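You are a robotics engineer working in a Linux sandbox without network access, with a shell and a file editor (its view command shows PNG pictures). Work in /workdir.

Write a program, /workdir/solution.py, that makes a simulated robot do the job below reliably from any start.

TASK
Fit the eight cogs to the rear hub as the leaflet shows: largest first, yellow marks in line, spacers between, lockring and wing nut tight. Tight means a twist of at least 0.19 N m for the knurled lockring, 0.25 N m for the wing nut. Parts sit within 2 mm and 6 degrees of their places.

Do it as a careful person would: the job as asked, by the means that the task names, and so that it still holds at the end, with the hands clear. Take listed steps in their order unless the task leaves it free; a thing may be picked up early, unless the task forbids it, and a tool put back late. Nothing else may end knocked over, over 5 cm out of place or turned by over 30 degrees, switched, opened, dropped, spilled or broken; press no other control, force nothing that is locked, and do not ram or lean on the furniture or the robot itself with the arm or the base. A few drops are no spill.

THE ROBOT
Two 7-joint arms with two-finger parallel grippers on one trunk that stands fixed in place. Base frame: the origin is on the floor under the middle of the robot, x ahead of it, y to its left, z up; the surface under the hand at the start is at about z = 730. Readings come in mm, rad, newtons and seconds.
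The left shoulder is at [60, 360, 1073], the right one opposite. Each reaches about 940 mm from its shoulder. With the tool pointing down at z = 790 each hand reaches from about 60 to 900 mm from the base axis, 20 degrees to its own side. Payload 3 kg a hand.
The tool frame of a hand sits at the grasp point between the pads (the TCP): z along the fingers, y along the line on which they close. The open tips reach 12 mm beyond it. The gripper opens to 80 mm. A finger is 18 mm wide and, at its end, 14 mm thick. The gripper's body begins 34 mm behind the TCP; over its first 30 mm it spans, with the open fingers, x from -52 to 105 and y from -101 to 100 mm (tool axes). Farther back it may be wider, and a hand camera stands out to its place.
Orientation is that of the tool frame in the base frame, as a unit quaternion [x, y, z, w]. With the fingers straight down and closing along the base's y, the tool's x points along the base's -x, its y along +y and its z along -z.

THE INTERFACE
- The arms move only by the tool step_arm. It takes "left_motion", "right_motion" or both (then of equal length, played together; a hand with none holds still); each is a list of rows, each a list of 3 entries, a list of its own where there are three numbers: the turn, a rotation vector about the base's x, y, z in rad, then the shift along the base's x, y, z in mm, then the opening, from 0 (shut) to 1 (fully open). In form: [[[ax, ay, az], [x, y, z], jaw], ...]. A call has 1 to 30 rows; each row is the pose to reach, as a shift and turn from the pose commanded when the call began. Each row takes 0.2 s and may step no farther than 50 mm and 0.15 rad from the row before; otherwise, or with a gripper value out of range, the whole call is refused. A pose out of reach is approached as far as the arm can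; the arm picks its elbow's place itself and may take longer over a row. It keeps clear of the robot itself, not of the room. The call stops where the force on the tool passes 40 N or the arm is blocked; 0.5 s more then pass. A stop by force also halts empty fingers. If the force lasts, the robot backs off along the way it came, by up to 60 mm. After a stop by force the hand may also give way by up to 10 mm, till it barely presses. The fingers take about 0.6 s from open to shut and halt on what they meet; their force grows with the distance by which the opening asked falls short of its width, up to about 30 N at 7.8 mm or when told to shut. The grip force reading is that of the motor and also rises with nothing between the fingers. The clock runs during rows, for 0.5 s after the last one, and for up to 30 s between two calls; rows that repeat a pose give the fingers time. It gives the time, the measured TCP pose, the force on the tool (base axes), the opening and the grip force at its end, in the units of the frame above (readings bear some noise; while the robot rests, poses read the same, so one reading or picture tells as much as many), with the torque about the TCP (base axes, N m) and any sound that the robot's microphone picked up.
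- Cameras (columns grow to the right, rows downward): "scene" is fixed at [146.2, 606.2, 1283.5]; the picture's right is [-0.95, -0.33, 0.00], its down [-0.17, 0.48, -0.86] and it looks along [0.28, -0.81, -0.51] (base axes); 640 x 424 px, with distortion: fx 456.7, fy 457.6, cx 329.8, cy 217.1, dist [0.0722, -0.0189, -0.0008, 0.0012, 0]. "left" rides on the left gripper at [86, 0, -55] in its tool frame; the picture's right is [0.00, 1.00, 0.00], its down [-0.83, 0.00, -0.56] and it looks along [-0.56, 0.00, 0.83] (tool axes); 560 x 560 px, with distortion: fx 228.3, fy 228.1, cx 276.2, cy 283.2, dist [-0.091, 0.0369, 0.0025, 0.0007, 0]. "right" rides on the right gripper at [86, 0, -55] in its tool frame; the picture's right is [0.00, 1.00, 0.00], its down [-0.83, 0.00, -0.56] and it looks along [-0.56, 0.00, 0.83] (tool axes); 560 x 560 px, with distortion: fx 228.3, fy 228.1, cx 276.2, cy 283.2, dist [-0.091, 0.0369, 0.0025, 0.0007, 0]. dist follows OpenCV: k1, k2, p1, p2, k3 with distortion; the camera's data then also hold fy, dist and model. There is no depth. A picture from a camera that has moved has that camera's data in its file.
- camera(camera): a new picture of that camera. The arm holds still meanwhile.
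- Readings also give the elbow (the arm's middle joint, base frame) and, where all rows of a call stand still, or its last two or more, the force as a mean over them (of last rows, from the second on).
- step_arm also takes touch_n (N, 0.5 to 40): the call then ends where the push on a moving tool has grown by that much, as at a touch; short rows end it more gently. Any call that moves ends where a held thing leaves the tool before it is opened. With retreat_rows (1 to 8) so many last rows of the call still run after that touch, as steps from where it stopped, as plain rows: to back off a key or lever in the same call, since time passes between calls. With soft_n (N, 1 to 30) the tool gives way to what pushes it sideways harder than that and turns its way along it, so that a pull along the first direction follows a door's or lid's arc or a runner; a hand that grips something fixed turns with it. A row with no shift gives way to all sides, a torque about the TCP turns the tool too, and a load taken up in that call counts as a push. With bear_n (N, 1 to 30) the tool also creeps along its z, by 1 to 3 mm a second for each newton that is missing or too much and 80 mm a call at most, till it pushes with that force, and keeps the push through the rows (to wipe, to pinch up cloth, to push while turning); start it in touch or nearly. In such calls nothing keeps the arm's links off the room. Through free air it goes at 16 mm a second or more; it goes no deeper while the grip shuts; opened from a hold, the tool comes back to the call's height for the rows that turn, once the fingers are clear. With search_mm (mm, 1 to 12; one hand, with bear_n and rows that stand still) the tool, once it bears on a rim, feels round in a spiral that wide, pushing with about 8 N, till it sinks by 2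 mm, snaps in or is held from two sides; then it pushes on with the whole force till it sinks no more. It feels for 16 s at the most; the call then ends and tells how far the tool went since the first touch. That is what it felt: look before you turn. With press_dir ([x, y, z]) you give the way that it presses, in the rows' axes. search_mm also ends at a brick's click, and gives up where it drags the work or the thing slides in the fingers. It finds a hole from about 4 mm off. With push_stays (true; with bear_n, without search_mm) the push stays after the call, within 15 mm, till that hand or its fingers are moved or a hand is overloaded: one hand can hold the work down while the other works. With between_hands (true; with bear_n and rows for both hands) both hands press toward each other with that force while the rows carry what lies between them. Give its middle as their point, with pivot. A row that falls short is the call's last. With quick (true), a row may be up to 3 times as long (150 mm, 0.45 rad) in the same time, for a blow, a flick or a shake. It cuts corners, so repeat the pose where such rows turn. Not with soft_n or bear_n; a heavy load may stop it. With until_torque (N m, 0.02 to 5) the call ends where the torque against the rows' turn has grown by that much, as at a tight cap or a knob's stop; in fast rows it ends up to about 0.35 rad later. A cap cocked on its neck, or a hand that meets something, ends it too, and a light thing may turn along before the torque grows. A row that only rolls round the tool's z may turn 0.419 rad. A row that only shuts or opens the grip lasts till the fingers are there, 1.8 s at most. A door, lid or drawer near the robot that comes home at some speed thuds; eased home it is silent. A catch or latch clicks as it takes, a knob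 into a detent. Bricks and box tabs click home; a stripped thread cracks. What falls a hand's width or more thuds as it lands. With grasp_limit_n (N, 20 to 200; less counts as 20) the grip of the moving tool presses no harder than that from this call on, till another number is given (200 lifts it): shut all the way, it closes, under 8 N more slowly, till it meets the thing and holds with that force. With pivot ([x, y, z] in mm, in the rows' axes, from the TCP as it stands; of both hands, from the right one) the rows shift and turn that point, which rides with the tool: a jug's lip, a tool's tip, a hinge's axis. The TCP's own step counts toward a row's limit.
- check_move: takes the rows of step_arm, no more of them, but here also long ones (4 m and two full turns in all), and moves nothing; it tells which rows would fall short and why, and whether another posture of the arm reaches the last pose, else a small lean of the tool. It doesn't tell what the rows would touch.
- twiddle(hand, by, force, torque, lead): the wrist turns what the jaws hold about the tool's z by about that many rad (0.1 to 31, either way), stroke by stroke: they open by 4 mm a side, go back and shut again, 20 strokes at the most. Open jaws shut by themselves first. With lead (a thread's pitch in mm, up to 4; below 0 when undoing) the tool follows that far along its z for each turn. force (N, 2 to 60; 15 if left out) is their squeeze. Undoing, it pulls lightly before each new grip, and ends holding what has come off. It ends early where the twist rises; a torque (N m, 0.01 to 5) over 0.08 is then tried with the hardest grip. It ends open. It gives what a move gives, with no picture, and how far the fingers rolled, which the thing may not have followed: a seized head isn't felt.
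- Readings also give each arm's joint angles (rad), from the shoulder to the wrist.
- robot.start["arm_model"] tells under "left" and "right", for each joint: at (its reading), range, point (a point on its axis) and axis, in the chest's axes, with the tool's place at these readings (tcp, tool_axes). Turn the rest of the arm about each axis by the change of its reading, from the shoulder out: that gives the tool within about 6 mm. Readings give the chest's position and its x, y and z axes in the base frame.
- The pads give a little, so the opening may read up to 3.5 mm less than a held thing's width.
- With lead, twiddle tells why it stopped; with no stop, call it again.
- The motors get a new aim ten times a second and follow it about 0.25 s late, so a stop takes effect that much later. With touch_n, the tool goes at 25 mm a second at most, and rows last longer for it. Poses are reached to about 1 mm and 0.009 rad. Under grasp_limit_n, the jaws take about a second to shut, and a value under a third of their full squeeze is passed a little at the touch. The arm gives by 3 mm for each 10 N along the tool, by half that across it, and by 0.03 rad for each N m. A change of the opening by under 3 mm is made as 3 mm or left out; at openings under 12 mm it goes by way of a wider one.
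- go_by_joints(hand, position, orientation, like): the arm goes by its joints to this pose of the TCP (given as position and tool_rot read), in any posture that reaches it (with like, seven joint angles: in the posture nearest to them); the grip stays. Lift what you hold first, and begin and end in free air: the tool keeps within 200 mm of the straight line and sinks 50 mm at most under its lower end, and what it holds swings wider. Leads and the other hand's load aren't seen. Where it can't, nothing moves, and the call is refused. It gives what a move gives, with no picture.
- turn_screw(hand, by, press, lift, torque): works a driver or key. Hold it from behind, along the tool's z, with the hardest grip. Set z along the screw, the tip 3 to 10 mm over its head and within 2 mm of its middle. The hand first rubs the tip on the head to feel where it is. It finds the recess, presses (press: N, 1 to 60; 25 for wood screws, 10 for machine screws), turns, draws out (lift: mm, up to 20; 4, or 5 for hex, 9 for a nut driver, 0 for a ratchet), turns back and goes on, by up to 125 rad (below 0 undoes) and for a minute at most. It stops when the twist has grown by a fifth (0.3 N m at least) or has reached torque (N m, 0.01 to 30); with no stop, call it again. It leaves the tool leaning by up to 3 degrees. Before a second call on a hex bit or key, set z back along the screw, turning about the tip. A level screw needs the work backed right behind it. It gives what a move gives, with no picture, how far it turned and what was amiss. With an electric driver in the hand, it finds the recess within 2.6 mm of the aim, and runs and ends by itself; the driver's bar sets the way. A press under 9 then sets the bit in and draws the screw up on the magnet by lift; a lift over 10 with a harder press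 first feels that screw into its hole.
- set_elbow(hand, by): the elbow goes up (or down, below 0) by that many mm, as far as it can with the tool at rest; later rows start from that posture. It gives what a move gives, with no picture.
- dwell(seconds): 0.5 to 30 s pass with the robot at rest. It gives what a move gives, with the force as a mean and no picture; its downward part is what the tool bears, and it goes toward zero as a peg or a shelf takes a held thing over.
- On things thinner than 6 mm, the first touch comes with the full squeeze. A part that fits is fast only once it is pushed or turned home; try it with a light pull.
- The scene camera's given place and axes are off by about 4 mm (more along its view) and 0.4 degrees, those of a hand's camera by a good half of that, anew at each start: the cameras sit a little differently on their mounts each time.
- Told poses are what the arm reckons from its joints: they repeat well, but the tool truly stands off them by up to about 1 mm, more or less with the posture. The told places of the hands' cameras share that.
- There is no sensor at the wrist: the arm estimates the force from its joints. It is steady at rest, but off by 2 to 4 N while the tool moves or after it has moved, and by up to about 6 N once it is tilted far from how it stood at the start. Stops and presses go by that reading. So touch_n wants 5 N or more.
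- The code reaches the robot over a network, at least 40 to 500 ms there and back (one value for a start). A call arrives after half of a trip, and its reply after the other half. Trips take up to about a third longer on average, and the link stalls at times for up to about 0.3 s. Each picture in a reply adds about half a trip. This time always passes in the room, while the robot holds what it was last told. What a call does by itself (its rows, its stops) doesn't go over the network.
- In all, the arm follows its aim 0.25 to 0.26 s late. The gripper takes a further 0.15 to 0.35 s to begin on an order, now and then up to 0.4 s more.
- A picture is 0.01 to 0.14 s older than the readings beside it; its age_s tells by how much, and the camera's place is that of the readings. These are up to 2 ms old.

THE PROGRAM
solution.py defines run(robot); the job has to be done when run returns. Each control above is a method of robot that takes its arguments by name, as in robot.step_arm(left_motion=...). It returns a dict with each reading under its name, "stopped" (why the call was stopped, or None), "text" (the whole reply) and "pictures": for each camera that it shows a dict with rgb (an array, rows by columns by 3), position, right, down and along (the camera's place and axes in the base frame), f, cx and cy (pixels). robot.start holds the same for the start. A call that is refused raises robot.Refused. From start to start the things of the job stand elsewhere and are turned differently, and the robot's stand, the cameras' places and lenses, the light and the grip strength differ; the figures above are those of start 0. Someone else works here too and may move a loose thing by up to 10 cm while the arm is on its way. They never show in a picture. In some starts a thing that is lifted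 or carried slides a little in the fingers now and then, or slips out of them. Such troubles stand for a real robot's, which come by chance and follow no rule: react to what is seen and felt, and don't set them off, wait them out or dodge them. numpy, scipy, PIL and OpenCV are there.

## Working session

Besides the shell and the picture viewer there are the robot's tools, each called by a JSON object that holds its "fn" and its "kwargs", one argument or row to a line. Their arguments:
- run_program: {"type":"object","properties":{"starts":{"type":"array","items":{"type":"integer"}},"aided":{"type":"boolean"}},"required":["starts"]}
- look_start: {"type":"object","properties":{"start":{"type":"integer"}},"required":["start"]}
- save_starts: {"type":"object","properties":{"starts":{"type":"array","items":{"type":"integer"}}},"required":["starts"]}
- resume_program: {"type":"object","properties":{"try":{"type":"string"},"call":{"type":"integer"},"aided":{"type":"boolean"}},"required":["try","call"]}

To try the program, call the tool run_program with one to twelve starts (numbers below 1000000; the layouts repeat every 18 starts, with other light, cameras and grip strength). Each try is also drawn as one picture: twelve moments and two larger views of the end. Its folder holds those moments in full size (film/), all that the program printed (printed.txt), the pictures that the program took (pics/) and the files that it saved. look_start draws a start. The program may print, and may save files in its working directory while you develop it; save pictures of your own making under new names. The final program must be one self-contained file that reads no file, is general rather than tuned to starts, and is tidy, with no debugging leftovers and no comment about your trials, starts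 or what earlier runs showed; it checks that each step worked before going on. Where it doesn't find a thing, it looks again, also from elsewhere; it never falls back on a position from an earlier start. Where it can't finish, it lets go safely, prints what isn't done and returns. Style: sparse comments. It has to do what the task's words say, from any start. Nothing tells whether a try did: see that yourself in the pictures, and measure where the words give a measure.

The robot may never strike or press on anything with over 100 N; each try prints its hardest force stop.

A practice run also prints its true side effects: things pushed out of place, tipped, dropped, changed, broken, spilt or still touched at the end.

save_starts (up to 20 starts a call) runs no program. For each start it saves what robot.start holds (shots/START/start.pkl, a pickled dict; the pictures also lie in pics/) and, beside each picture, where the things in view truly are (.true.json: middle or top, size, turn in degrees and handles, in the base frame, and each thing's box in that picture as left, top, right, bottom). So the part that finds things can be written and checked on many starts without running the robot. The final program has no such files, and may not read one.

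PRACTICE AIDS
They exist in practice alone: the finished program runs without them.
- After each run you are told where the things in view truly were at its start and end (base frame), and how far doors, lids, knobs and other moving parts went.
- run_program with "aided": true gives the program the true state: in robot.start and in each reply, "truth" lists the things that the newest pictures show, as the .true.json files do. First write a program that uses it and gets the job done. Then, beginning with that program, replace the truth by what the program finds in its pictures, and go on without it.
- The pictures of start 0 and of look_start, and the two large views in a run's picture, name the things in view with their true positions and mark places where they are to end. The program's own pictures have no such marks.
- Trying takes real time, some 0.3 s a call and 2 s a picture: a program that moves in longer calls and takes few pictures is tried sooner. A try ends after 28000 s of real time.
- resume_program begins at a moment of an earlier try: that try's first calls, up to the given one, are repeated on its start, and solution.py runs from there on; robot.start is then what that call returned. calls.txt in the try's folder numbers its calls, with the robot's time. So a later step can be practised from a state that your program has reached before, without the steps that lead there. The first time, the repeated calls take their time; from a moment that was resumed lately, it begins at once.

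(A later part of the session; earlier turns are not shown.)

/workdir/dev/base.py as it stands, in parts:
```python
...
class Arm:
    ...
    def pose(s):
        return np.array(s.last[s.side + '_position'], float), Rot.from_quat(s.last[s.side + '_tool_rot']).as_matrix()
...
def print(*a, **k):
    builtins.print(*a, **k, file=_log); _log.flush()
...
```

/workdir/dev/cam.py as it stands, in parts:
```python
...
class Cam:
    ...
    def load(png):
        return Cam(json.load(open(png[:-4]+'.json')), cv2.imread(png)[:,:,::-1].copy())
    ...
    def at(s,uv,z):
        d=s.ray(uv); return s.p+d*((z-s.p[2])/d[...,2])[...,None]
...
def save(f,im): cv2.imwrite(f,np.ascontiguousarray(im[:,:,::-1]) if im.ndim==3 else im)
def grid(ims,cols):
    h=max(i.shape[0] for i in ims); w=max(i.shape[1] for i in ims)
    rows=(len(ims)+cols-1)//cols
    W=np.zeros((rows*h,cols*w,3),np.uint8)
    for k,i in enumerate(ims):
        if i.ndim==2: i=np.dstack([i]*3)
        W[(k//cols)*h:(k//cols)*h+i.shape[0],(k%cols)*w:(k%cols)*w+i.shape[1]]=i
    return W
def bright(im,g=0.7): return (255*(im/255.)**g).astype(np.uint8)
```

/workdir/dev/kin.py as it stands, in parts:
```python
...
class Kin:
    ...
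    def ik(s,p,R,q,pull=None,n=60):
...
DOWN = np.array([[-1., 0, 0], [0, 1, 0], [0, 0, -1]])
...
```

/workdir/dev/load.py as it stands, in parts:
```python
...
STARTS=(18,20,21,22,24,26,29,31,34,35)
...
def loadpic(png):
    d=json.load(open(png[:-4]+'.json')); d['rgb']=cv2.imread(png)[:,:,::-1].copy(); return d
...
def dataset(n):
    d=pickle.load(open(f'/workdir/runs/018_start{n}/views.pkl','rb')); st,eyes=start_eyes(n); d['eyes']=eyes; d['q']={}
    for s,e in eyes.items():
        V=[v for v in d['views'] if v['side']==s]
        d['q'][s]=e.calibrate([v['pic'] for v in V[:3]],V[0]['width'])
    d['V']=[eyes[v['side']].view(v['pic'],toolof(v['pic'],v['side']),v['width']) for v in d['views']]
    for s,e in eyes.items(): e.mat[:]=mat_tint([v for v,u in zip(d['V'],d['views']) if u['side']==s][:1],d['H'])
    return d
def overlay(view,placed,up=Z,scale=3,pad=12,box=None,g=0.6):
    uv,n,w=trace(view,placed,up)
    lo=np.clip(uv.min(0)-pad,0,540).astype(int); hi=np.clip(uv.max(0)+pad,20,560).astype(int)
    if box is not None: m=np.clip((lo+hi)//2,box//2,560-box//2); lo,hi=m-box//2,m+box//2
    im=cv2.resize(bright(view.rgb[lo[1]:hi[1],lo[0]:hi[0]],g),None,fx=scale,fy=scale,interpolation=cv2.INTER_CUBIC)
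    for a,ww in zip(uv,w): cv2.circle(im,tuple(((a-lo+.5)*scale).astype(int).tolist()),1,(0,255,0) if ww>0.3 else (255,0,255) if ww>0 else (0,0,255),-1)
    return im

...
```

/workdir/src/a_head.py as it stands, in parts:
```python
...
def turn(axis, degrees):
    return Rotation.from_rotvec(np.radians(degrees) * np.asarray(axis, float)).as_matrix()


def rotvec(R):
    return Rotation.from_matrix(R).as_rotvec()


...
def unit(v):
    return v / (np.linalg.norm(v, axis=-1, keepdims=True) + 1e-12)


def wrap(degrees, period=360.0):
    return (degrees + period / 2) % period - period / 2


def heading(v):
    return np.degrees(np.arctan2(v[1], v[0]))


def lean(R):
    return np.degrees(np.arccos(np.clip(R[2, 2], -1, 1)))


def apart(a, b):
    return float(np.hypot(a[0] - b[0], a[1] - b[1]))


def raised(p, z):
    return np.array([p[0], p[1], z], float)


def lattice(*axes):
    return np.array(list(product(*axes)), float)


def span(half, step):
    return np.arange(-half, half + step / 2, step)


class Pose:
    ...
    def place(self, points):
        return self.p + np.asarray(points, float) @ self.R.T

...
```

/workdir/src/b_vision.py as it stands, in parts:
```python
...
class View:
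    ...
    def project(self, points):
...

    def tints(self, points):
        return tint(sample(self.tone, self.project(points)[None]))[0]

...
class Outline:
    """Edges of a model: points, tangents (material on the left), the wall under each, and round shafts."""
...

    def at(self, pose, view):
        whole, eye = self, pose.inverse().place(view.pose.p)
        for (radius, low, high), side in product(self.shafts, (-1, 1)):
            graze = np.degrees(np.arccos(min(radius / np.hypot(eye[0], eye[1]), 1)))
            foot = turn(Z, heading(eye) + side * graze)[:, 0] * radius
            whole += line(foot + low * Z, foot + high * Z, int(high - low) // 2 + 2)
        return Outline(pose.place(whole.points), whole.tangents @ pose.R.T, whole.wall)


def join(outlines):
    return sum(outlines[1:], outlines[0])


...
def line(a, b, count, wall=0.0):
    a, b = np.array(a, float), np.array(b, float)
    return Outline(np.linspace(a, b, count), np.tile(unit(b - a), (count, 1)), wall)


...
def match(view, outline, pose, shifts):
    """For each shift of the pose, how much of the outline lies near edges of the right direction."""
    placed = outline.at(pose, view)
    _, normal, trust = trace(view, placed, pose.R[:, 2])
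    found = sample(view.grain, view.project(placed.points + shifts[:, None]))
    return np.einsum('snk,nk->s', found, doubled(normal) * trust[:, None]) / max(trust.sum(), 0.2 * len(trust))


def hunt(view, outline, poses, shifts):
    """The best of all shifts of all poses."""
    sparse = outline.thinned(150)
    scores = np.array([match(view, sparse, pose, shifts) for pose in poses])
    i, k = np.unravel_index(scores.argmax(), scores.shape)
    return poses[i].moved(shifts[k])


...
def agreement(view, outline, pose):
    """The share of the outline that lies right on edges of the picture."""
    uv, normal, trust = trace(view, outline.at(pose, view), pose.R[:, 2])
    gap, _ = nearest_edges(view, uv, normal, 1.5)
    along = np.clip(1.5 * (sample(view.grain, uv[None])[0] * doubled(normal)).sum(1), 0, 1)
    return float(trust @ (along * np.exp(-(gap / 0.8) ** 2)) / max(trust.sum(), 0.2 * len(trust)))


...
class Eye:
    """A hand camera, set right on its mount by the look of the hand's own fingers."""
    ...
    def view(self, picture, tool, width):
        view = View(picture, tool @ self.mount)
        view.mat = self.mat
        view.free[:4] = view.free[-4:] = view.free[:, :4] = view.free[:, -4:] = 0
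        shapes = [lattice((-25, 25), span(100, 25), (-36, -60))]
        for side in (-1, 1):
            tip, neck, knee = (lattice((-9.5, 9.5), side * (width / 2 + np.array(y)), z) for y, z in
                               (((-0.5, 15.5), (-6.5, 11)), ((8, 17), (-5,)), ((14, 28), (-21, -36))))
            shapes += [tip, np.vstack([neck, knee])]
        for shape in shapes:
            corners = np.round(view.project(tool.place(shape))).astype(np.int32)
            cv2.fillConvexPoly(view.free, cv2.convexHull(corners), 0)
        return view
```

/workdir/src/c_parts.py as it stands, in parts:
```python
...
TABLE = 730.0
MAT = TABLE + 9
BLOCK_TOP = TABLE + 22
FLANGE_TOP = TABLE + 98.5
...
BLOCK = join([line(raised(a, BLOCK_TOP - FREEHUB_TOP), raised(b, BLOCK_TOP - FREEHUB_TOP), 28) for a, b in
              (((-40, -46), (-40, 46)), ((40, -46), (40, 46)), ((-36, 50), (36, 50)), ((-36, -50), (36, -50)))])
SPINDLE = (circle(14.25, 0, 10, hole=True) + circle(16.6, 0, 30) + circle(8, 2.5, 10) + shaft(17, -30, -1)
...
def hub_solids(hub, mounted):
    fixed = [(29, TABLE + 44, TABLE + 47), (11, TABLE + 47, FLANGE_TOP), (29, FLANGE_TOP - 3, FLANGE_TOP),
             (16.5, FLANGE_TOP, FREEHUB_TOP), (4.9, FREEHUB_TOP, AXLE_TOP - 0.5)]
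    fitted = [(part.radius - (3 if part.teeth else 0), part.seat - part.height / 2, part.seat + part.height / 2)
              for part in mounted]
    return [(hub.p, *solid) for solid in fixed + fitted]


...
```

```bash
cd /workdir; cat > /tmp/v.py <<'E'
exec(open('/workdir/dev/load.py').read())
d=dataset(18); V=d['V']
save('/tmp/a.png',grid([bright(V[i].rgb) for i in (0,1,4,5,9,13)],3))
E
python3 /tmp/v.py; ls runs/014_start9/pics | tr '\n' ' '
```

```text
000_left.json 000_left.png 000_right.json 000_right.png 000_scene.json 000_scene.png 014_left.json 014_left.png 018_right.json 018_right.png 030_left.json 030_left.png 034_left.json 034_left.png 039_left.json 039_left.png 048_right.json 048_right.png 057_right.json 057_right.png 060_right.json 060_right.png 066_right.json 066_right.png 071_left.json 071_left.png 081_left.json 081_left.png 084_left.json 084_left.png 090_left.json 090_left.png 095_right.json 095_right.png 103_right.json 103_right.png 106_right.json 106_right.png 112_right.json 112_right.png 117_left.json 117_left.png 125_left.json 125_left.png 127_left.json 127_left.png 133_left.json 133_left.png 137_right.json 137_right.png 145_right.json 145_right.png 147_right.json 147_right.png 153_right.json 153_right.png 158_left.json 158_left.png 166_left.json 166_left.png 168_left.json 168_left.png 173_left.json 173_left.png 178_right.json 178_right.png 186_right.json 186_right.png 188_right.json 188_right.png 194_right.json 194_right.png 198_left.json 198_left.png 206_left.json 206_left.png 208_left.json 208_left.png 213_left.json 213_left.png 218_right.json 218_right.png 225_right.json 225_right.png 227_right.json 227_right.png 233_right.json 233_right.png 237_left.json 237_left.png 245_left.json 245_left.png 247_left.json 247_left.png 252_left.json 252_left.png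 257_right.json 257_right.png 264_right.json 264_right.png 266_right.json 266_right.png 272_right.json 272_right.png 276_left.json 276_left.png 283_left.json 283_left.png 286_left.json 286_left.png 291_left.json 291_left.png 295_right.json 295_right.png 303_right.json 303_right.png 305_right.json 305_right.png 310_right.json 310_right.png 316_left.json 316_left.png 323_left.json 323_left.png 325_left.json 325_left.png 330_left.json 330_left.png 
```

View /tmp/a.png

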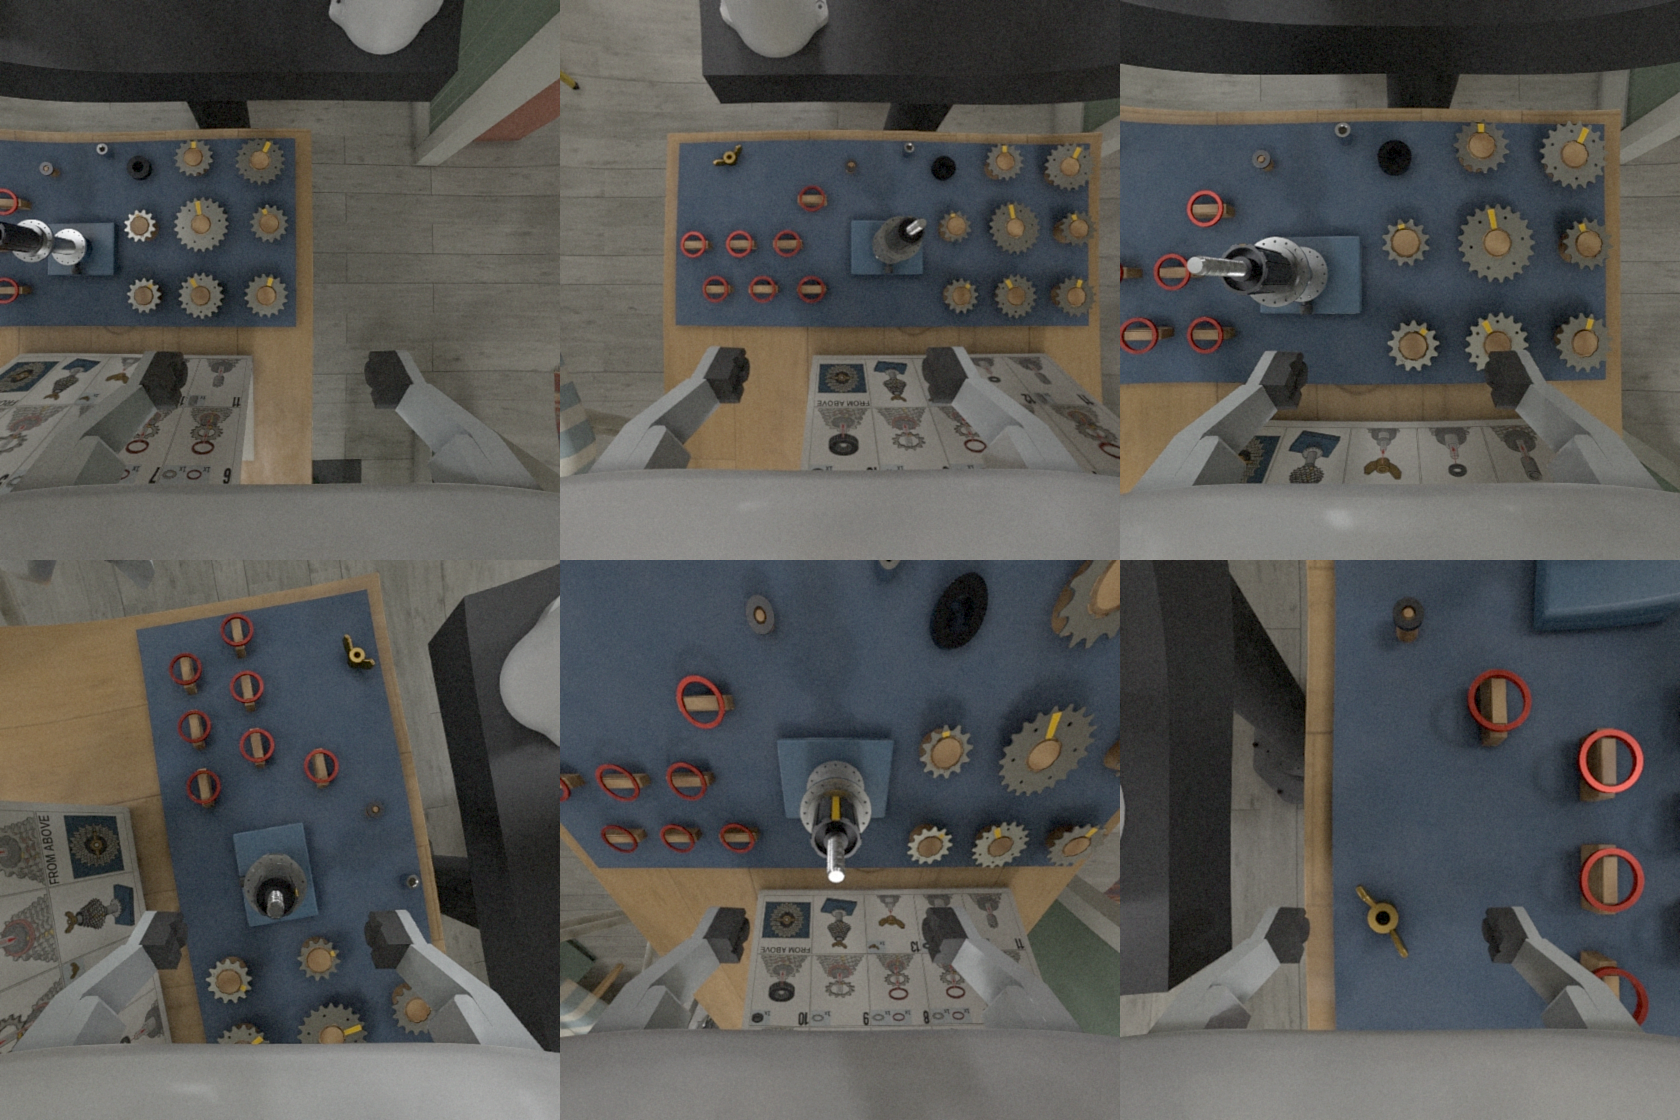

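```bash
cd /workdir; cat > /tmp/v.py <<'E'
exec(open('/workdir/dev/load.py').read())
f='runs/014_start9/pics/'
save('/tmp/a.png',grid([bright(loadpic(f+n+'.png')['rgb']) for n in ('014_left','018_right','030_left','057_right','081_left','323_left')],3))
E
python3 /tmp/v.py
```

```text
(no output)
```

View /tmp/a.png

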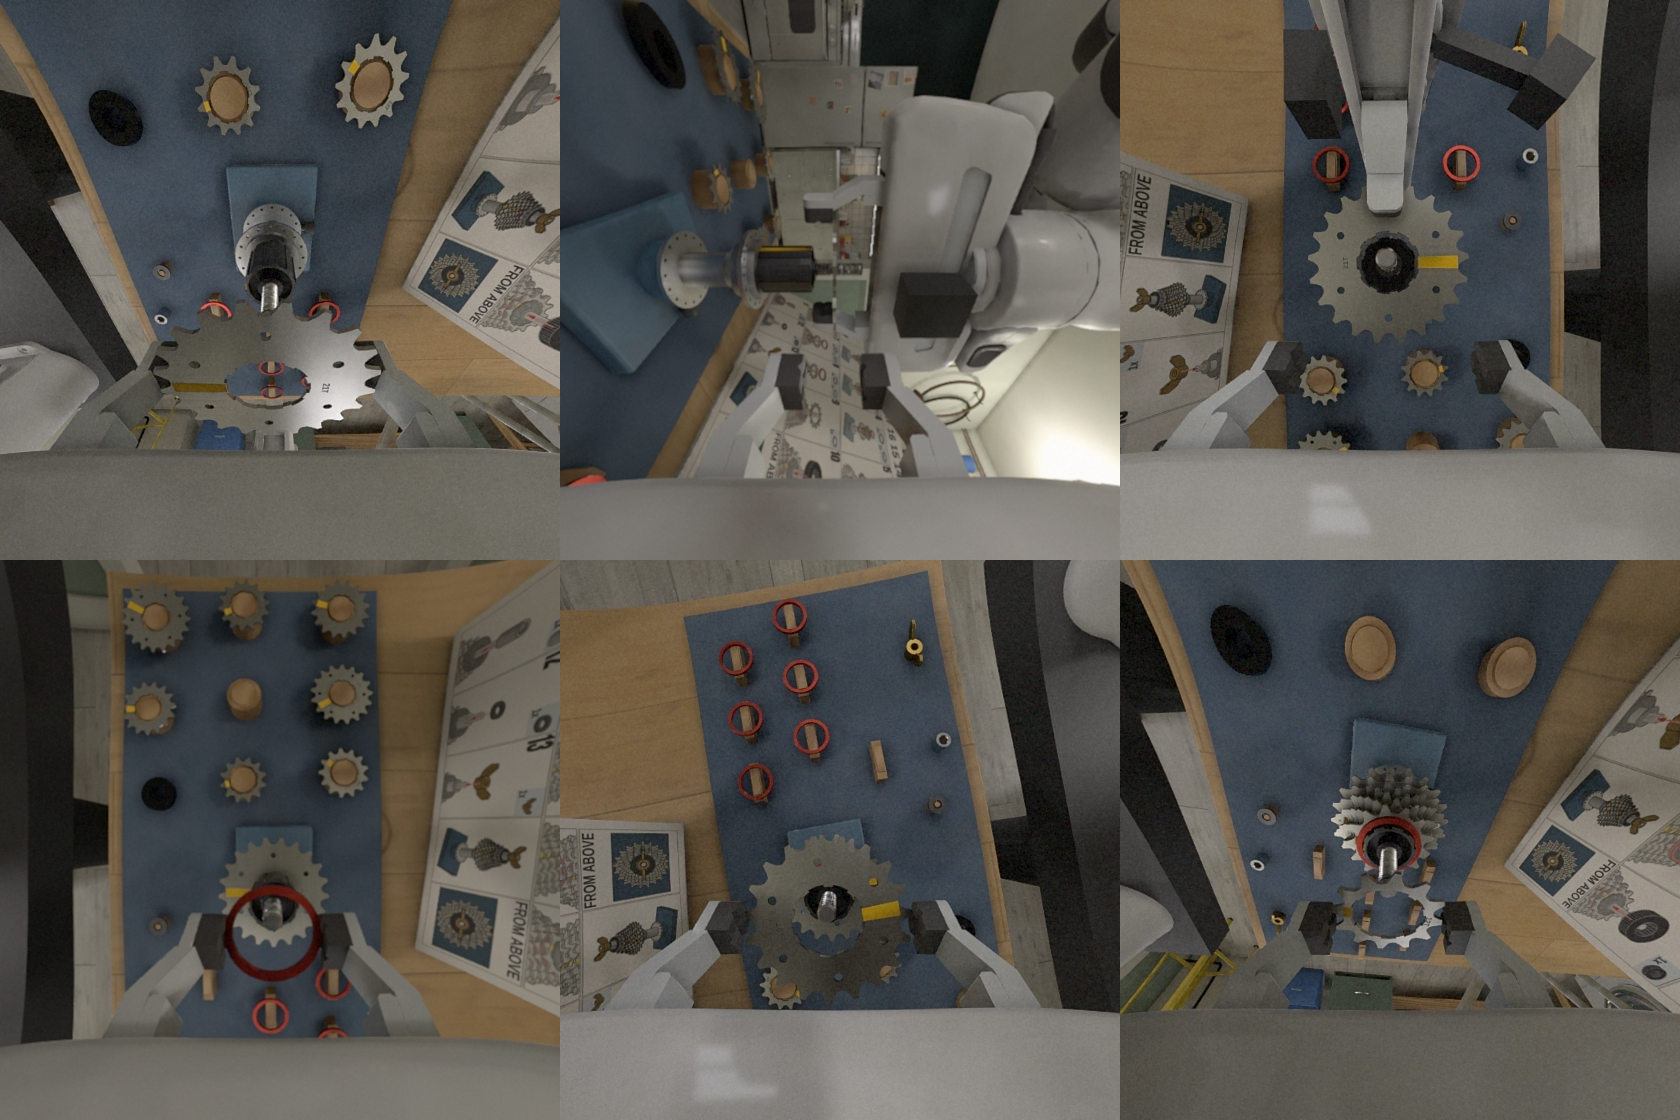

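```bash
cd /workdir; grep -l check_move runs/*/solution.py; for d in $(grep -l check_move runs/*/solution.py | xargs -n1 dirname | tail -2); do echo == $d; grep -n -B2 -A4 check_move $d/solution.py | cut -c1-250; cat $d/log.txt $d/printed.txt 2>/dev/null | cut -c1-700 | head -24; done
```

```text
runs/019_start0/solution.py
runs/019_start26/solution.py
== runs/019_start0
89-            print(p0 - p, p1 - p0, np.array(b['position']) - a['position'], np.array(A.rd('joint angles')) - q0, 'cam-tool', *rel(A, b), round(A.last['time_s'] - t0, 2))
90-    print(c.keys(), c['text'])
91:    o = robot.check_move(right_motion=[[[0, 0, 0], [-150, 0, -200], 1], [[0, 0, -1.6], [-250, 0, 0], 1]]); print(o)
92-    q = R.rd('joint angles'); t0 = R.last['time_s']
93-    o = robot.go_by_joints(hand='right', position=[480, -250, 1000], orientation=Rot.from_matrix(ori(-90, 34)).as_quat().tolist(), like=q); print(o['text'], o['time_s'] - t0)
right start (array([-0.7, -0.8, -1.3]), array([-26.84, -26.82,  86.93]))
[ 0.  -1.2  0.8] [ 0.   0.  -0.1] [ 0.   0.  -0.1] [ 0.  0.  0.  0. -0.  0.  0.] cam-tool [-0.7 -0.9 -1.6] [-26.86 -26.8   86.93] 2.0
[-0.3 -0.1  0.1] [ 0.   0.  -0.1] [ 0.  -0.1  0. ] [0. 0. 0. 0. 0. 0. 0.] cam-tool [-0.5 -0.5 -1.2] [-26.85 -26.82  86.96] 2.0
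[-0.1 -0.6  0.1] [-0.1  0.3 -0.3] [ 0.   0.1 -0.1] [ 0.  0.  0. -0. -0.  0.  0.] cam-tool [-0.75 -0.69 -1.7 ] [-26.85 -26.81  86.98] 2.0
[-0.3 -0.8  0.3] [ 0.1  0.3 -0.2] [ 0.   0.3 -0.1] [ 0.    0.    0.    0.   -0.   -0.    0.01] cam-tool [-1.15 -0.69 -1.4 ] [-26.88 -26.81  87.  ] 2.0
[-1.1 -0.2  0.5] [1.  0.4 0.1] [0.3 0.3 0.1] [ 0.    0.    0.   -0.   -0.   -0.    0.01] cam-tool [-1.15 -0.89 -1.4 ] [-26.88 -26.82  87.  ] 2.0
[ 0.1  0.4 -0.1] [-0.1 -0.5  0.5] [0. 0. 0.] [ 0. -0.  0.  0. -0.  0.  0.] cam-tool [-0.69 -0.63 -1.13] [-26.82 -26.77  87.06] 2.0
left start (array([0.41, 0.07, 0.27]), array([-26.82, -26.77,  87.05]))
[-0.6 -0.1  0.5] [ 0.3  0.2 -0.4] [0.2 0.1 0.1] [ 0.  0.  0.  0.  0.  0. -0.] cam-tool [0.11 0.07 0.47] [-26.81 -26.79  87.05] 2.0
[-0.1 -0.1 -0.5] [-0.1  0.1  0.3] [0.  0.1 0. ] [0. 0. 0. 0. 0. 0. 0.] cam-tool [0.41 0.17 0.47] [-26.8  -26.78  87.04] 2.0
[0.2 0.2 0.4] [ 0.  -0.1 -0.2] [-0.2 -0.1  0. ] [ 0.  0.  0. -0. -0.  0. -0.] cam-tool [-0.26 -0.15  0.17] [-26.69 -26.89  86.98] 2.0
[ 0.1 -0.2 -0.2] [0.3 0.1 0.1] [ 0.  -0.2  0. ] [ 0.  0.  0. -0. -0.  0.  0.] cam-tool [-0.56 -0.15  0.07] [-26.71 -26.9   86.98] 2.0
[-0.7 -0.5  0.7] [ 0.4 -0.3 -0.2] [ 0.3 -0.3  0. ] [ 0.  0.  0. -0. -0. -0.  0.] cam-tool [-0.25 -0.08  0.15] [-26.75 -26.9   87.05] 1.9
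[ 0.3 -0.1  0.4] [-0.3  0.1 -0.1] [ 0.   0.1 -0.1] [-0.  0.  0.  0.  0.  0.  0.] cam-tool [ 0.17 -0.16  0.08] [-26.92 -26.89  87.01] 2.0
dict_keys(['stopped', 'text', 'taken', 'truth', 'pictures']) taken
{'stopped': None, 'text': 'right hand would fall short: row 2 (row 2: joint 4 at its end (1 is at the shoulder); short by 177.0 mm and 1.274 rad; no clear posture reaches the last pose from here; it does with the tool turned by [0.0, 0.262, 0.0] rad about the base axes)', 'right hand would fall short': 'row 2 (row 2: joint 4 at its end (1 is at the shoulder); short by 177.0 mm and 1.274 rad; no clear posture reaches the last pose from here; it does with the tool turned by [0.0, 0.262, 0.0] rad about the base axes)', 'truth': [{'name': 'twenty-one tooth cog', 'centre': [445.0, 50.0, 762.0], 'size': [87.0, 88.0, 2.0], 'yaw': -80.0, 'tilt': 0, 'foot_top_z': [761.0, 763.0]}, {'name': 'cog spacer
time_s: 55.0
left_position: [480.0, 300.0, 1000.3]
left_tool_rot: [0.001, 1.0, 0.001, -0.003]
left_ft_force: [0.7, -2.5, 0.9]
left_wrist_torque: [0.21, -0.12, 0.18]
left_width: 79.9
left_finger_force: 0.1
left_joint angles: [0.169, -0.272, -0.028, 2.564, -0.012, 0.853, 0.15]
== runs/019_start26
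89-            print(p0 - p, p1 - p0, np.array(b['position']) - a['position'], np.array(A.rd('joint angles')) - q0, 'cam-tool', *rel(A, b), round(A.last['time_s'] - t0, 2))
90-    print(c.keys(), c['text'])
91:    o = robot.check_move(right_motion=[[[0, 0, 0], [-150, 0, -200], 1], [[0, 0, -1.6], [-250, 0, 0], 1]]); print(o)
92-    q = R.rd('joint angles'); t0 = R.last['time_s']
93-    o = robot.go_by_joints(hand='right', position=[480, -250, 1000], orientation=Rot.from_matrix(ori(-90, 34)).as_quat().tolist(), like=q); print(o['text'], o['time_s'] - t0)
right start (array([-0.8 , -0.23, -1.3 ]), array([-26.78, -26.78,  87.19]))
[-0.5  0.5 -0.1] [ 0.7 -0.6  0.2] [ 0.3 -0.2  0.1] [ 0.    0.   -0.    0.    0.    0.   -0.01] cam-tool [-0.7  -0.13 -1.3 ] [-26.8  -26.77  87.19] 2.2
[-0.6  0.1 -0.4] [-0.1 -0.1  0.3] [0.  0.  0.1] [0. 0. 0. 0. 0. 0. 0.] cam-tool [-0.5  -0.23 -1.4 ] [-26.79 -26.78  87.21] 2.2
[-0.5 -0.2 -0.1] [0.  0.2 0.1] [-0.1  0.2  0. ] [ 0.  0.  0.  0. -0.  0. -0.] cam-tool [-0.96 -0.22 -1.29] [-26.72 -26.82  87.19] 2.2
[0.2 0.1 0. ] [-0.9 -0.2  0. ] [0.1 0.1 0. ] [ 0. -0.  0.  0. -0.  0.  0.] cam-tool [-0.86 -0.22 -1.39] [-26.73 -26.83  87.18] 2.2
[-0.8  0.1 -0.2] [ 0.4 -0.2  0. ] [0.1 0.1 0.1] [-0.    0.    0.   -0.   -0.01 -0.    0.01] cam-tool [-0.82 -0.23 -1.34] [-26.7  -26.82  87.15] 2.2
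[-0.3 -0.2  0.3] [ 0.   0.1 -0.1] [ 0.1  0.1 -0.1] [0. 0. 0. 0. 0. 0. 0.] cam-tool [-0.6  -0.21 -1.3 ] [-26.81 -26.81  87.18] 2.1
left start (array([-0.1, -0.1,  0.3]), array([-26.81, -26.76,  87.13]))
[-0.4 -0.5  0.1] [0. 0. 0.] [-0.1  0.   0. ] [ 0.  0.  0.  0.  0.  0. -0.] cam-tool [0.2 0.  0.3] [-26.82 -26.77  87.14] 2.2
[-0.1 -0.6 -0.1] [-0.1  0.1  0.1] [0.  0.1 0. ] [ 0. -0.  0.  0.  0.  0.  0.] cam-tool [0.2 0.  0. ] [-26.83 -26.79  87.13] 2.1
[ 0.   0.  -0.4] [ 0.1 -0.2 -0.2] [0.  0.  0.1] [ 0.  0.  0. -0. -0.  0. -0.] cam-tool [-0.56  0.1   0.44] [-26.76 -26.85  87.2 ] 2.1
[0.3 0.1 0. ] [-0.1 -0.5  0. ] [-0.1 -0.1 -0.1] [ 0.  0.  0. -0.  0.  0.  0.] cam-tool [-0.57 -0.06  0.33] [-26.78 -26.87  87.09] 2.2
[-1.  -0.1  0.1] [ 0.5 -0.4  0. ] [ 0.2 -0.3  0. ] [ 0.  0.  0. -0. -0.  0.  0.] cam-tool [-0.17  0.11  0.28] [-26.92 -26.83  87.09] 2.1
[ 0.  -1.1 -0.4] [-0.1  0.3  0. ] [-0.1  0.   0. ] [ 0. -0.  0.  0.  0.  0.  0.] cam-tool [ 0.2  -0.08  0.1 ] [-26.75 -26.79  87.14] 2.2
dict_keys(['stopped', 'text', 'taken', 'truth', 'pictures']) taken
{'stopped': None, 'text': 'right hand would fall short: row 2 (row 2: joint 4 at its end (1 is at the shoulder); short by 177.0 mm and 1.274 rad; no clear posture reaches the last pose from here; it does with the tool turned by [0.0, 0.262, 0.0] rad about the base axes)', 'right hand would fall short': 'row 2 (row 2: joint 4 at its end (1 is at the shoulder); short by 177.0 mm and 1.274 rad; no clear posture reaches the last pose from here; it does with the tool turned by [0.0, 0.262, 0.0] rad about the base axes)', 'truth': [{'name': 'twenty-one tooth cog', 'centre': [445.0, 150.0, 762.0], 'size': [87.0, 88.0, 2.0], 'yaw': -80.0, 'tilt': 0, 'foot_top_z': [761.0, 763.0]}, {'name': 'cog space
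time_s: 58.3
left_position: [479.9, 299.2, 999.6]
left_tool_rot: [0.0, 1.0, 0.002, 0.0]
left_ft_force: [-0.9, -1.3, -1.6]
left_wrist_torque: [0.08, 0.09, -0.01]
left_width: 80.2
left_finger_force: 0.1
left_joint angles: [0.079, -0.274, 0.066, 2.569, 0.021, 0.846, 0.129]
```

```bash
cd /workdir; cat > /tmp/h.py <<'E'
exec(open('/workdir/dev/load.py').read())
import time
ims=[]
for n in STARTS:
    d=dataset(n); V=d['V']; H=raised(d['H'],FREEHUB_TOP); out=[]
    for i in (5,9,8,4):
        v=V[i]; g=Pose(H+[3,-2,0],turn(Z,181)); v.solids=hub_solids(g,[])
        t=time.time()
        g=hunt(v,HUB,[g],lattice(span(6,1),span(6,1),[0])); v.solids=hub_solids(g,[])
        b=fit([v],BLOCK,g,(3,3,0,0,0,3)); s=fit([v],SPINDLE,Pose(g.p,b.R),(3,3,1,0,0,0))
        out.append('%s y%.1f q%.2f/%.2f'%(np.round(s.p-H,1),b.yaw%360,agreement(v,BLOCK,b),agreement(v,SPINDLE,s)))
        if n in(18,21,29) and i in(5,9): ims.append(overlay(v,BLOCK.at(b,v)+SPINDLE.at(s,v),scale=3,box=170))
    print(n,' | '.join(out),round(time.time()-t,2))
save('/tmp/a.png',grid(ims,3))
E
python3 /tmp/h.py
```

```text
18 [-0.3  0.1  0.1] y182.6 q0.23/0.54 | [ 1.4  1.2 -0.3] y181.8 q0.18/0.68 | [ 0.5  0.6 -0.1] y182.0 q0.22/0.55 | [ 0.2 -0.6 -0.6] y180.9 q0.32/0.72 0.03
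20 [ 0.7 -0.4 -0. ] y180.3 q0.35/0.64 | [ 2.5  0.1 -0.2] y180.3 q0.21/0.68 | [ 2.5 -0.1  0.1] y182.3 q0.20/0.59 | [ 0.7 -0.5 -0.2] y182.5 q0.17/0.70 0.03
21 [-0.4 -0.9 -0.1] y180.0 q0.37/0.63 | [ 0.2 -0.  -0.3] y180.2 q0.15/0.61 | [-0.   0.7 -0.1] y182.6 q0.12/0.54 | [-1.  -0.1 -0.1] y180.2 q0.35/0.68 0.03
22 [-0.2  0.5  0. ] y180.3 q0.35/0.57 | [ 2.1  2.1 -0. ] y180.1 q0.28/0.63 | [ 1.4  2.  -0.2] y182.6 q0.22/0.62 | [0.3 0.1 0.1] y179.5 q0.29/0.73 0.03
24 [ 0.4 -0.9 -0.2] y184.3 q0.18/0.51 | [ 0.2  0.3 -0.2] y180.5 q0.13/0.76 | [ 0.2 -0.1 -0.3] y182.1 q0.23/0.64 | [-0.  -0.9  0.1] y179.5 q0.29/0.71 0.03
26 [-0.3  0.2 -0. ] y180.0 q0.36/0.67 | [-0.3  0.8 -0.3] y179.9 q0.21/0.60 | [-0.2  0.6 -0.2] y185.1 q0.13/0.54 | [-0.8  0.4 -0.3] y180.4 q0.35/0.70 0.03
29 [-0.9 -0.9  0.3] y179.8 q0.29/0.49 | [ 0.5 -0.3 -0.5] y180.0 q0.24/0.59 | [ 1.3 -1.1 -0.2] y179.6 q0.31/0.61 | [-0.7 -1.  -0.5] y179.6 q0.28/0.66 0.03
31 [-0.9 -0.2  0.3] y180.2 q0.36/0.62 | [-0.3 -0.4 -0.3] y179.9 q0.31/0.63 | [-0.2 -0.8 -0.2] y181.5 q0.22/0.58 | [-0.6 -0.7 -0.2] y180.4 q0.35/0.68 0.03
34 [-0.3 -0.4  0.2] y180.2 q0.35/0.62 | [-0.1 -0.8 -0.2] y180.2 q0.29/0.72 | [-0.3 -1.3  0. ] y185.3 q0.16/0.62 | [ 0.3 -0.4 -0.1] y180.4 q0.33/0.70 0.03
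35 [ 0.3 -0.1 -0.5] y179.8 q0.26/0.51 | [ 0.8  0.2 -0.5] y180.1 q0.29/0.58 | [ 0.  -0.3  0.1] y180.8 q0.19/0.58 | [-0.7  0.3 -0.3] y179.6 q0.32/0.71 0.03
```

View /tmp/a.png

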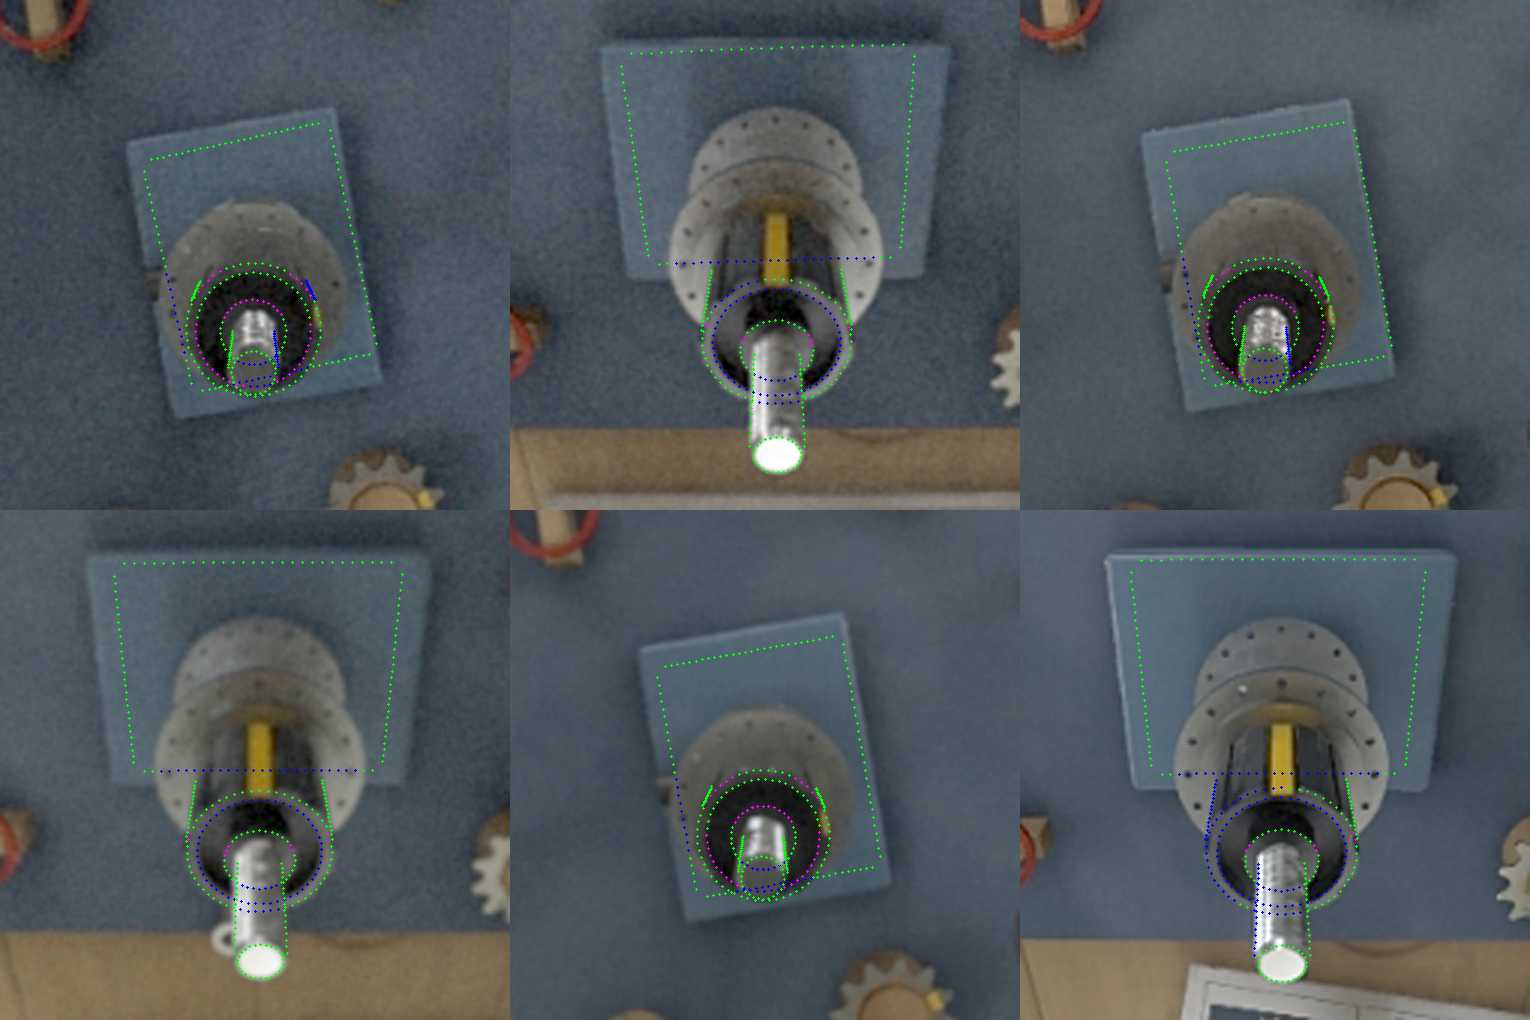

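```bash
cd /workdir; cat > /tmp/h.py <<'E'
exec(open('/workdir/dev/load.py').read())
D=[dataset(n) for n in STARTS[:6]]
def blk(hx,hy,z): return join([line(raised(a, z - FREEHUB_TOP), raised(b, z - FREEHUB_TOP), 28) for a, b in (((-hx, 4-hy), (-hx, hy-4)), ((hx, 4-hy), (hx, hy-4)), ((4-hx, hy), (hx-4, hy)), ((4-hx, -hy), (hx-4, -hy)))])
VS=[]
for d in D:
    H=raised(d['H'],FREEHUB_TOP)
    for i in (5,9,8,4,10,11):
        v=d['V'][i]; g=Pose(H,turn(Z,180)); v.solids=hub_solids(g,[]); VS.append((v,g))
res=[]
for hx,hy,z in product((42,44,45,46,48),(55,57.5,60,62),(746,750,753,756,759)):
    o=blk(hx,hy,z); res.append((np.mean([match(v,o,g,lattice(span(1,1),span(1,1),[0])).max() for v,g in VS]),hx,hy,z))
print(np.array(sorted(res)[::-1][:10]))
E
python3 /tmp/h.py; grep -h -o '"name": "[^"]*hub[^}]*}' shots/0/*/*.true.json shots/0/*.true.json pics/*.true.json 2>/dev/null | head -3
```

```text
[[  0.84  45.    60.   753.  ]
 [  0.83  46.    60.   753.  ]
 [  0.83  44.    60.   753.  ]
 [  0.79  45.    57.5  753.  ]
 [  0.79  45.    60.   750.  ]
 [  0.78  46.    60.   750.  ]
 [  0.78  44.    57.5  753.  ]
 [  0.77  46.    57.5  753.  ]
 [  0.77  44.    60.   750.  ]
 [  0.76  44.    60.   756.  ]]
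```

```bash
cd /workdir; python3 - <<'E'
import pickle
st=pickle.load(open('shots/0/start.pkl','rb'))
for s in('left','right'): print(s,st['arm_model'][s]['range'],st['arm_model'][s]['point'])
print(st.keys())
E
cat > /tmp/k.py <<'E'
exec(open('/workdir/dev/load.py').read())
import kin
st=pickle.load(open('/workdir/shots/0/start.pkl','rb')); K=kin.Kin(st,'right'); q0=np.array(st['right_joint angles']); S=np.array([60,-360,1073.])
for p,R in [((320,-360,z),aim(0,0)) for z in (745,753,760,780)]+[((320,-360,z),aim(0,t)) for z,t in((800,5),(800,10),(860,10),(860,15),(950,10),(950,15))]+[((320,-360,z),aim(-90,t)) for z,t in((800,20),(800,34),(860,34),(950,34))]+[((265,-247,743),aim(0,t)) for t in (0,5,10)]:
    p=np.array(p,float); q,e=K.ik(p,R,np.array([0.2,0.3,0,2.7,0,0.2,0.2]),pull=lambda q:-np.array([0,0,1,0,0,0,0])*q)
    out=unit(raised(p-S,0)); print(p,round(lean(R@DOWN)),np.round(q,2),round(e,1),round(np.linalg.norm(p-210*R[:,2]-88*out-S)))
E
python3 /tmp/k.py
```

```text
left [[-2.86234, 2.86234], [-1.72788, 1.72788], [-2.86234, 2.86234], [0.10472, 3.03687], [-2.86234, 2.86234], [-0.57596, 3.12414], [-3.64774, 2.07694]] [[60.0, 360.0, 0.0], [60.0, 360.0, 0.0], [48.4, 364.6, 315.8], [121.6, 326.5, 319.0], [457.1, 152.7, 212.1], [457.1, 152.7, 212.1], [535.4, 112.3, 105.1]]
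right [[-2.86234, 2.86234], [-1.72788, 1.72788], [-2.86234, 2.86234], [0.10472, 3.03687], [-2.86234, 2.86234], [-0.57596, 3.12414], [-3.64774, 2.07694]] [[60.0, -360.0, 0.0], [60.0, -360.0, 0.0], [-16.0, -367.6, 306.6], [62.3, -350.9, 326.5], [432.3, -277.4, 217.1], [432.3, -277.4, 217.1], [518.7, -260.8, 110.1]]
dict_keys(['stopped', 'text', 'time_s', 'left_position', 'left_tool_rot', 'left_ft_force', 'left_wrist_torque', 'left_width', 'left_finger_force', 'left_joint angles', 'left_elbow', 'right_position', 'right_tool_rot', 'right_ft_force', 'right_wrist_torque', 'right_width', 'right_finger_force', 'right_joint angles', 'right_elbow', 'chest position', 'chest axes', 'pictures', 'arm_model'])
[ 320. -360.  745.] 0 [-0.    0.33 -0.    3.02 -0.   -0.23  0.  ] 17.3 209
[ 320. -360.  753.] 0 [-0.    0.28 -0.    3.02 -0.   -0.2   0.  ] 26.6 204
[ 320. -360.  760.] 0 [-0.    0.24 -0.    3.02 -0.   -0.17  0.  ] 34.5 200
[ 320. -360.  780.] 0 [ 0.    0.11 -0.    3.02 -0.   -0.07  0.  ] 55.9 191
[ 320. -360.  800.] 5 [ 0.   -0.02 -0.    3.02  0.    0.17 -0.  ] 40.6 201
[ 320. -360.  800.] 10 [ 0.   -0.01 -0.    3.02  0.    0.3  -0.  ] 5.9 219
[ 320. -360.  860.] 10 [ 0.   -0.31 -0.    3.02  0.    0.58 -0.  ] 19.2 209
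[ 320. -360.  860.] 15 [-0.   -0.27 -0.    2.99  0.    0.68 -0.  ] 0.0 227
[ 320. -360.  950.] 10 [-0.   -0.65 -0.    2.98  0.    0.98 -0.  ] 0.0 225
[ 320. -360.  950.] 15 [-0.   -0.58 -0.    2.92  0.    1.06 -0.  ] 0.0 240
[ 320. -360.  800.] 20 [0.02 0.   0.   2.99 1.19 0.38 0.43] 0.0 201
[ 320. -360.  800.] 34 [-0.19  0.05  0.    2.93  1.16  0.64  0.27] 0.0 231
[ 320. -360.  860.] 34 [-0.24 -0.25  0.    3.01  0.9   0.77  0.55] 0.0 212
[ 320. -360.  950.] 34 [-0.33 -0.62 -0.    3.01  0.65  1.07  0.83] 0.0 214
[ 265. -247.  743.] 0 [ 0.5   0.34 -0.    3.02 -0.   -0.31  0.5 ] 58.1 189
[ 265. -247.  743.] 5 [ 0.4   0.31 -0.01  3.02 -0.23 -0.16  0.62] 35.5 202
[ 265. -247.  743.] 10 [ 0.14  0.3   0.14  3.02 -0.47 -0.01  0.74] 2.5 217
```

```bash
cd /workdir; python3 - <<'E'
import re
p='src/c_parts.py'; s=open(p).read()
s=s.replace("BLOCK_TOP = TABLE + 22","BLOCK_TOP = TABLE + 23")
s=s.replace("(((-40, -46), (-40, 46)), ((40, -46), (40, 46)), ((-36, 50), (36, 50)), ((-36, -50), (36, -50)))","(((-45, -56), (-45, 56)), ((45, -56), (45, 56)), ((-41, 60), (41, 60)), ((-41, -60), (41, -60)))")
open(p,'w').write(s)
p='src/b_vision.py'; s=open(p).read()
s=s.replace('''    def at(self, pose, view):''','''    def lifted(self, by):
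        return Outline(self.points + by * Z, self.tangents, self.wall,
                       [(radius, low + by, high + by) for radius, low, high in self.shafts])

    def at(self, pose, view):''')
s=s.replace('''    def tints(self, points):
''','''    def blank(self, shape, hole=None):
        """Leave out what lies behind a convex shape, but for a hole through it."""
        cover = np.ones_like(self.free)
        for points, value in ((shape, 0), (hole, 1)):
            if points is not None:
                cv2.fillConvexPoly(cover, cv2.convexHull(np.round(self.project(points)).astype(np.int32)), value)
        self.free *= cover

    def tints(self, points):
''')
s=s.replace('''            corners = np.round(view.project(tool.place(shape))).astype(np.int32)
            cv2.fillConvexPoly(view.free, cv2.convexHull(corners), 0)
''','''            view.blank(tool.place(shape))
''')
open(p,'w').write(s)
E
cat > src/d_arm.py <<'E'


# ---------------------------------------------------------------- arms

OPEN = 80.0
CRUISE = TABLE + 220
STILL = (np.zeros(3), np.zeros(3))


class Setback(Exception):
    """A step that didn't work."""


def lean_and_yaw(R):
    swing = unit(np.cross(-Z, R[:, 2])) * np.arccos(np.clip(-R[2, 2], -1, 1))
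    return swing, heading((Rotation.from_rotvec(-swing).as_matrix() @ R @ DOWN)[:, 0])


class Arm:
    def __init__(self, robot, side):
        self.robot, self.side, self.reply = robot, side, robot.start
        self.sign = 1 if side == 'left' else -1
        self.shoulder = np.array([60.0, 360 * self.sign, 1073])
        self.roll_range = robot.start['arm_model'][side]['range'][6]
        self.posture = self.joints
        self.jaw = OPEN
        self.eye = Eye(robot.start['pictures'][side], self.tool)

    def reading(self, name):
        return np.array(self.reply[f'{self.side}_{name}'], float)

    @property
    def tool(self):
        return Pose(self.reading('position'), Rotation.from_quat(self.reading('tool_rot')).as_matrix())

    @property
    def width(self):
        return float(self.reading('width'))

    @property
    def joints(self):
        return self.reading('joint angles')

    def picture(self):
        return self.robot.camera(camera=self.side)['pictures'][self.side]

    def look(self):
        return self.eye.view(self.picture(), self.tool, self.width)

    def eased(self, p, R):
        """Tool axes, leaned outward as far as the wrist needs to stay off the shoulder."""
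        out = unit((p - self.shoulder) * [1, 1, 0])
        for _ in range(4):
            room = np.linalg.norm(p - 207 * R[..., 2] - 88 * out - self.shoulder, axis=-1, keepdims=True)
            R = Rotation.from_rotvec(np.cross(Z, out) * np.maximum(228 - room, 0) / 207).as_matrix() @ R
        return R

    def wrist_roll(self, pose):
        """About where the last joint stands for a pose, in degrees."""
        swing, yaw = lean_and_yaw(pose.R)
        return self.sign * (self.unwound(yaw) - heading(pose.p - self.shoulder)) - 55 * min(np.linalg.norm(swing) / 0.6, 1)

    def unwound(self, yaw):
        return wrap(yaw + 30 * self.sign) - 30 * self.sign

    def way(self, goal):
        """Places and axes from here to a goal, turning the way round that the last joint allows."""
        start = self.tool
        (swing, yaw), (last_swing, last_yaw) = lean_and_yaw(start.R), lean_and_yaw(goal.R)
        by_joint = heading(start.p - self.shoulder) + self.sign * np.degrees(self.joints[6])
        yaw = by_joint + wrap(yaw - by_joint)
        twist = wrap(last_yaw - yaw) if abs(wrap(last_yaw - yaw)) < 20 else self.unwound(last_yaw) - yaw
        t = np.linspace(0, 1, 120)[:, None]
        places = start.p + t * (goal.p - start.p)
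        axes = (Rotation.from_rotvec(swing + t * (last_swing - swing))
                * Rotation.from_rotvec(np.radians(yaw + t * twist) * Z)).as_matrix() @ DOWN
        return places, self.eased(places, axes)

    def rows(self, steps):
        return {f'{self.side}_motion': [[by.tolist(), shift.tolist(), min(self.jaw / OPEN, 1.0)] for by, shift in steps]}

    def play(self, steps, **options):
        """Run steps of (turn, shift); False if they were stopped."""
        self.reply = self.robot.step_arm(**self.rows(steps), **options)
        if 'left the tool' in (self.reply['stopped'] or ''):
            raise Setback('it slipped out of the fingers')
        return not self.reply['stopped']

    def move(self, goal, pace=45.0, rest=0, **options):
        """Go straight to a pose, pace mm to the row; False if stopped on the way."""
        for _ in range(4):
            start = self.tool
            places, axes = self.way(goal)
            path = np.vstack([np.zeros(6), np.hstack([rotvec(axes @ start.R.T), places - start.p])])
            turns, shifts = (np.linalg.norm(np.diff(half, axis=0), axis=1) for half in (path[:, :3], path[:, 3:]))
            due = np.hstack([0, np.cumsum(np.maximum(turns / 0.14, shifts / pace) + 1e-9)])
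            until = due[due <= 20][-1]
            marks = np.linspace(0, until, int(np.ceil(until)) + 1)[1:]
            steps = [(row[:3], row[3:]) for row in np.stack([np.interp(marks, due, column) for column in path.T], 1)]
            if not self.play(steps + steps[-1:] * rest, **options):
                return False
            if until == due[-1]:
                break
        return True

    def reach(self, goal, pace=45.0, rest=0):
        if not self.move(goal, pace, rest) or np.linalg.norm(self.tool.p - goal.p) > 8:
            raise Setback('the arm was held up')

    def settle(self, goal):
        if np.linalg.norm(self.tool.p - goal.p) > 0.3:
            self.move(goal, rest=1)

    def rise(self, z, pace=45.0):
        if self.tool.p[2] < z - 2:
            self.reach(Pose(raised(self.tool.p, z), self.tool.R), pace)

    def travel(self, goal, pace=45.0):
        """Go to a pose over the top of everything and come to rest there."""
        swung = np.linalg.norm(rotvec(goal.R @ self.tool.R.T))
        if apart(goal.p, self.tool.p) > 25 or swung > 0.3:
            self.rise(min(CRUISE, max(goal.p[2], CRUISE - 20)), pace)
            if goal.p[2] < CRUISE - 25:
                self.reach(Pose(raised(goal.p, CRUISE), goal.R), pace)
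        self.reach(goal, pace, rest=2)

    def touch(self, goal, pace=5.0):
        """Go to a pose gently; how far short of it the tool stopped."""
        self.move(goal, pace, touch_n=8)
        return float(np.linalg.norm(self.tool.p - goal.p))

    def grip(self, jaw, **options):
        self.jaw = min(jaw, OPEN)
        self.play([STILL] * 3, **options)

    def shut(self):
        self.grip(0, grasp_limit_n=20)
        self.grip(0, grasp_limit_n=200)

    def feel(self):
        """Feel for the fit and push down as far as it goes."""
        self.play([STILL] * 3, bear_n=5, search_mm=3, press_dir=[0, 0, -1])

    def roll(self, by, jaw, rate=0.41, then=None, **options):
        """Set the jaws, then roll about the tool's axis (clockwise from above) and end at a place."""
        self.jaw = jaw
        tool = self.tool
        steps = [(angle * tool.R[:, 2], np.zeros(3)) for angle in np.linspace(0, by, int(abs(by) / rate) + 2)]
        return self.play(steps if then is None else steps + [(steps[-1][0], then - tool.p)], **options)

    def roll_left(self):
        """How far the wrist can still roll clockwise."""
        low, high = self.roll_range
        return (self.joints[6] - low if self.sign > 0 else high - self.joints[6]) - 0.15
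E
```

```text
(no output)
```

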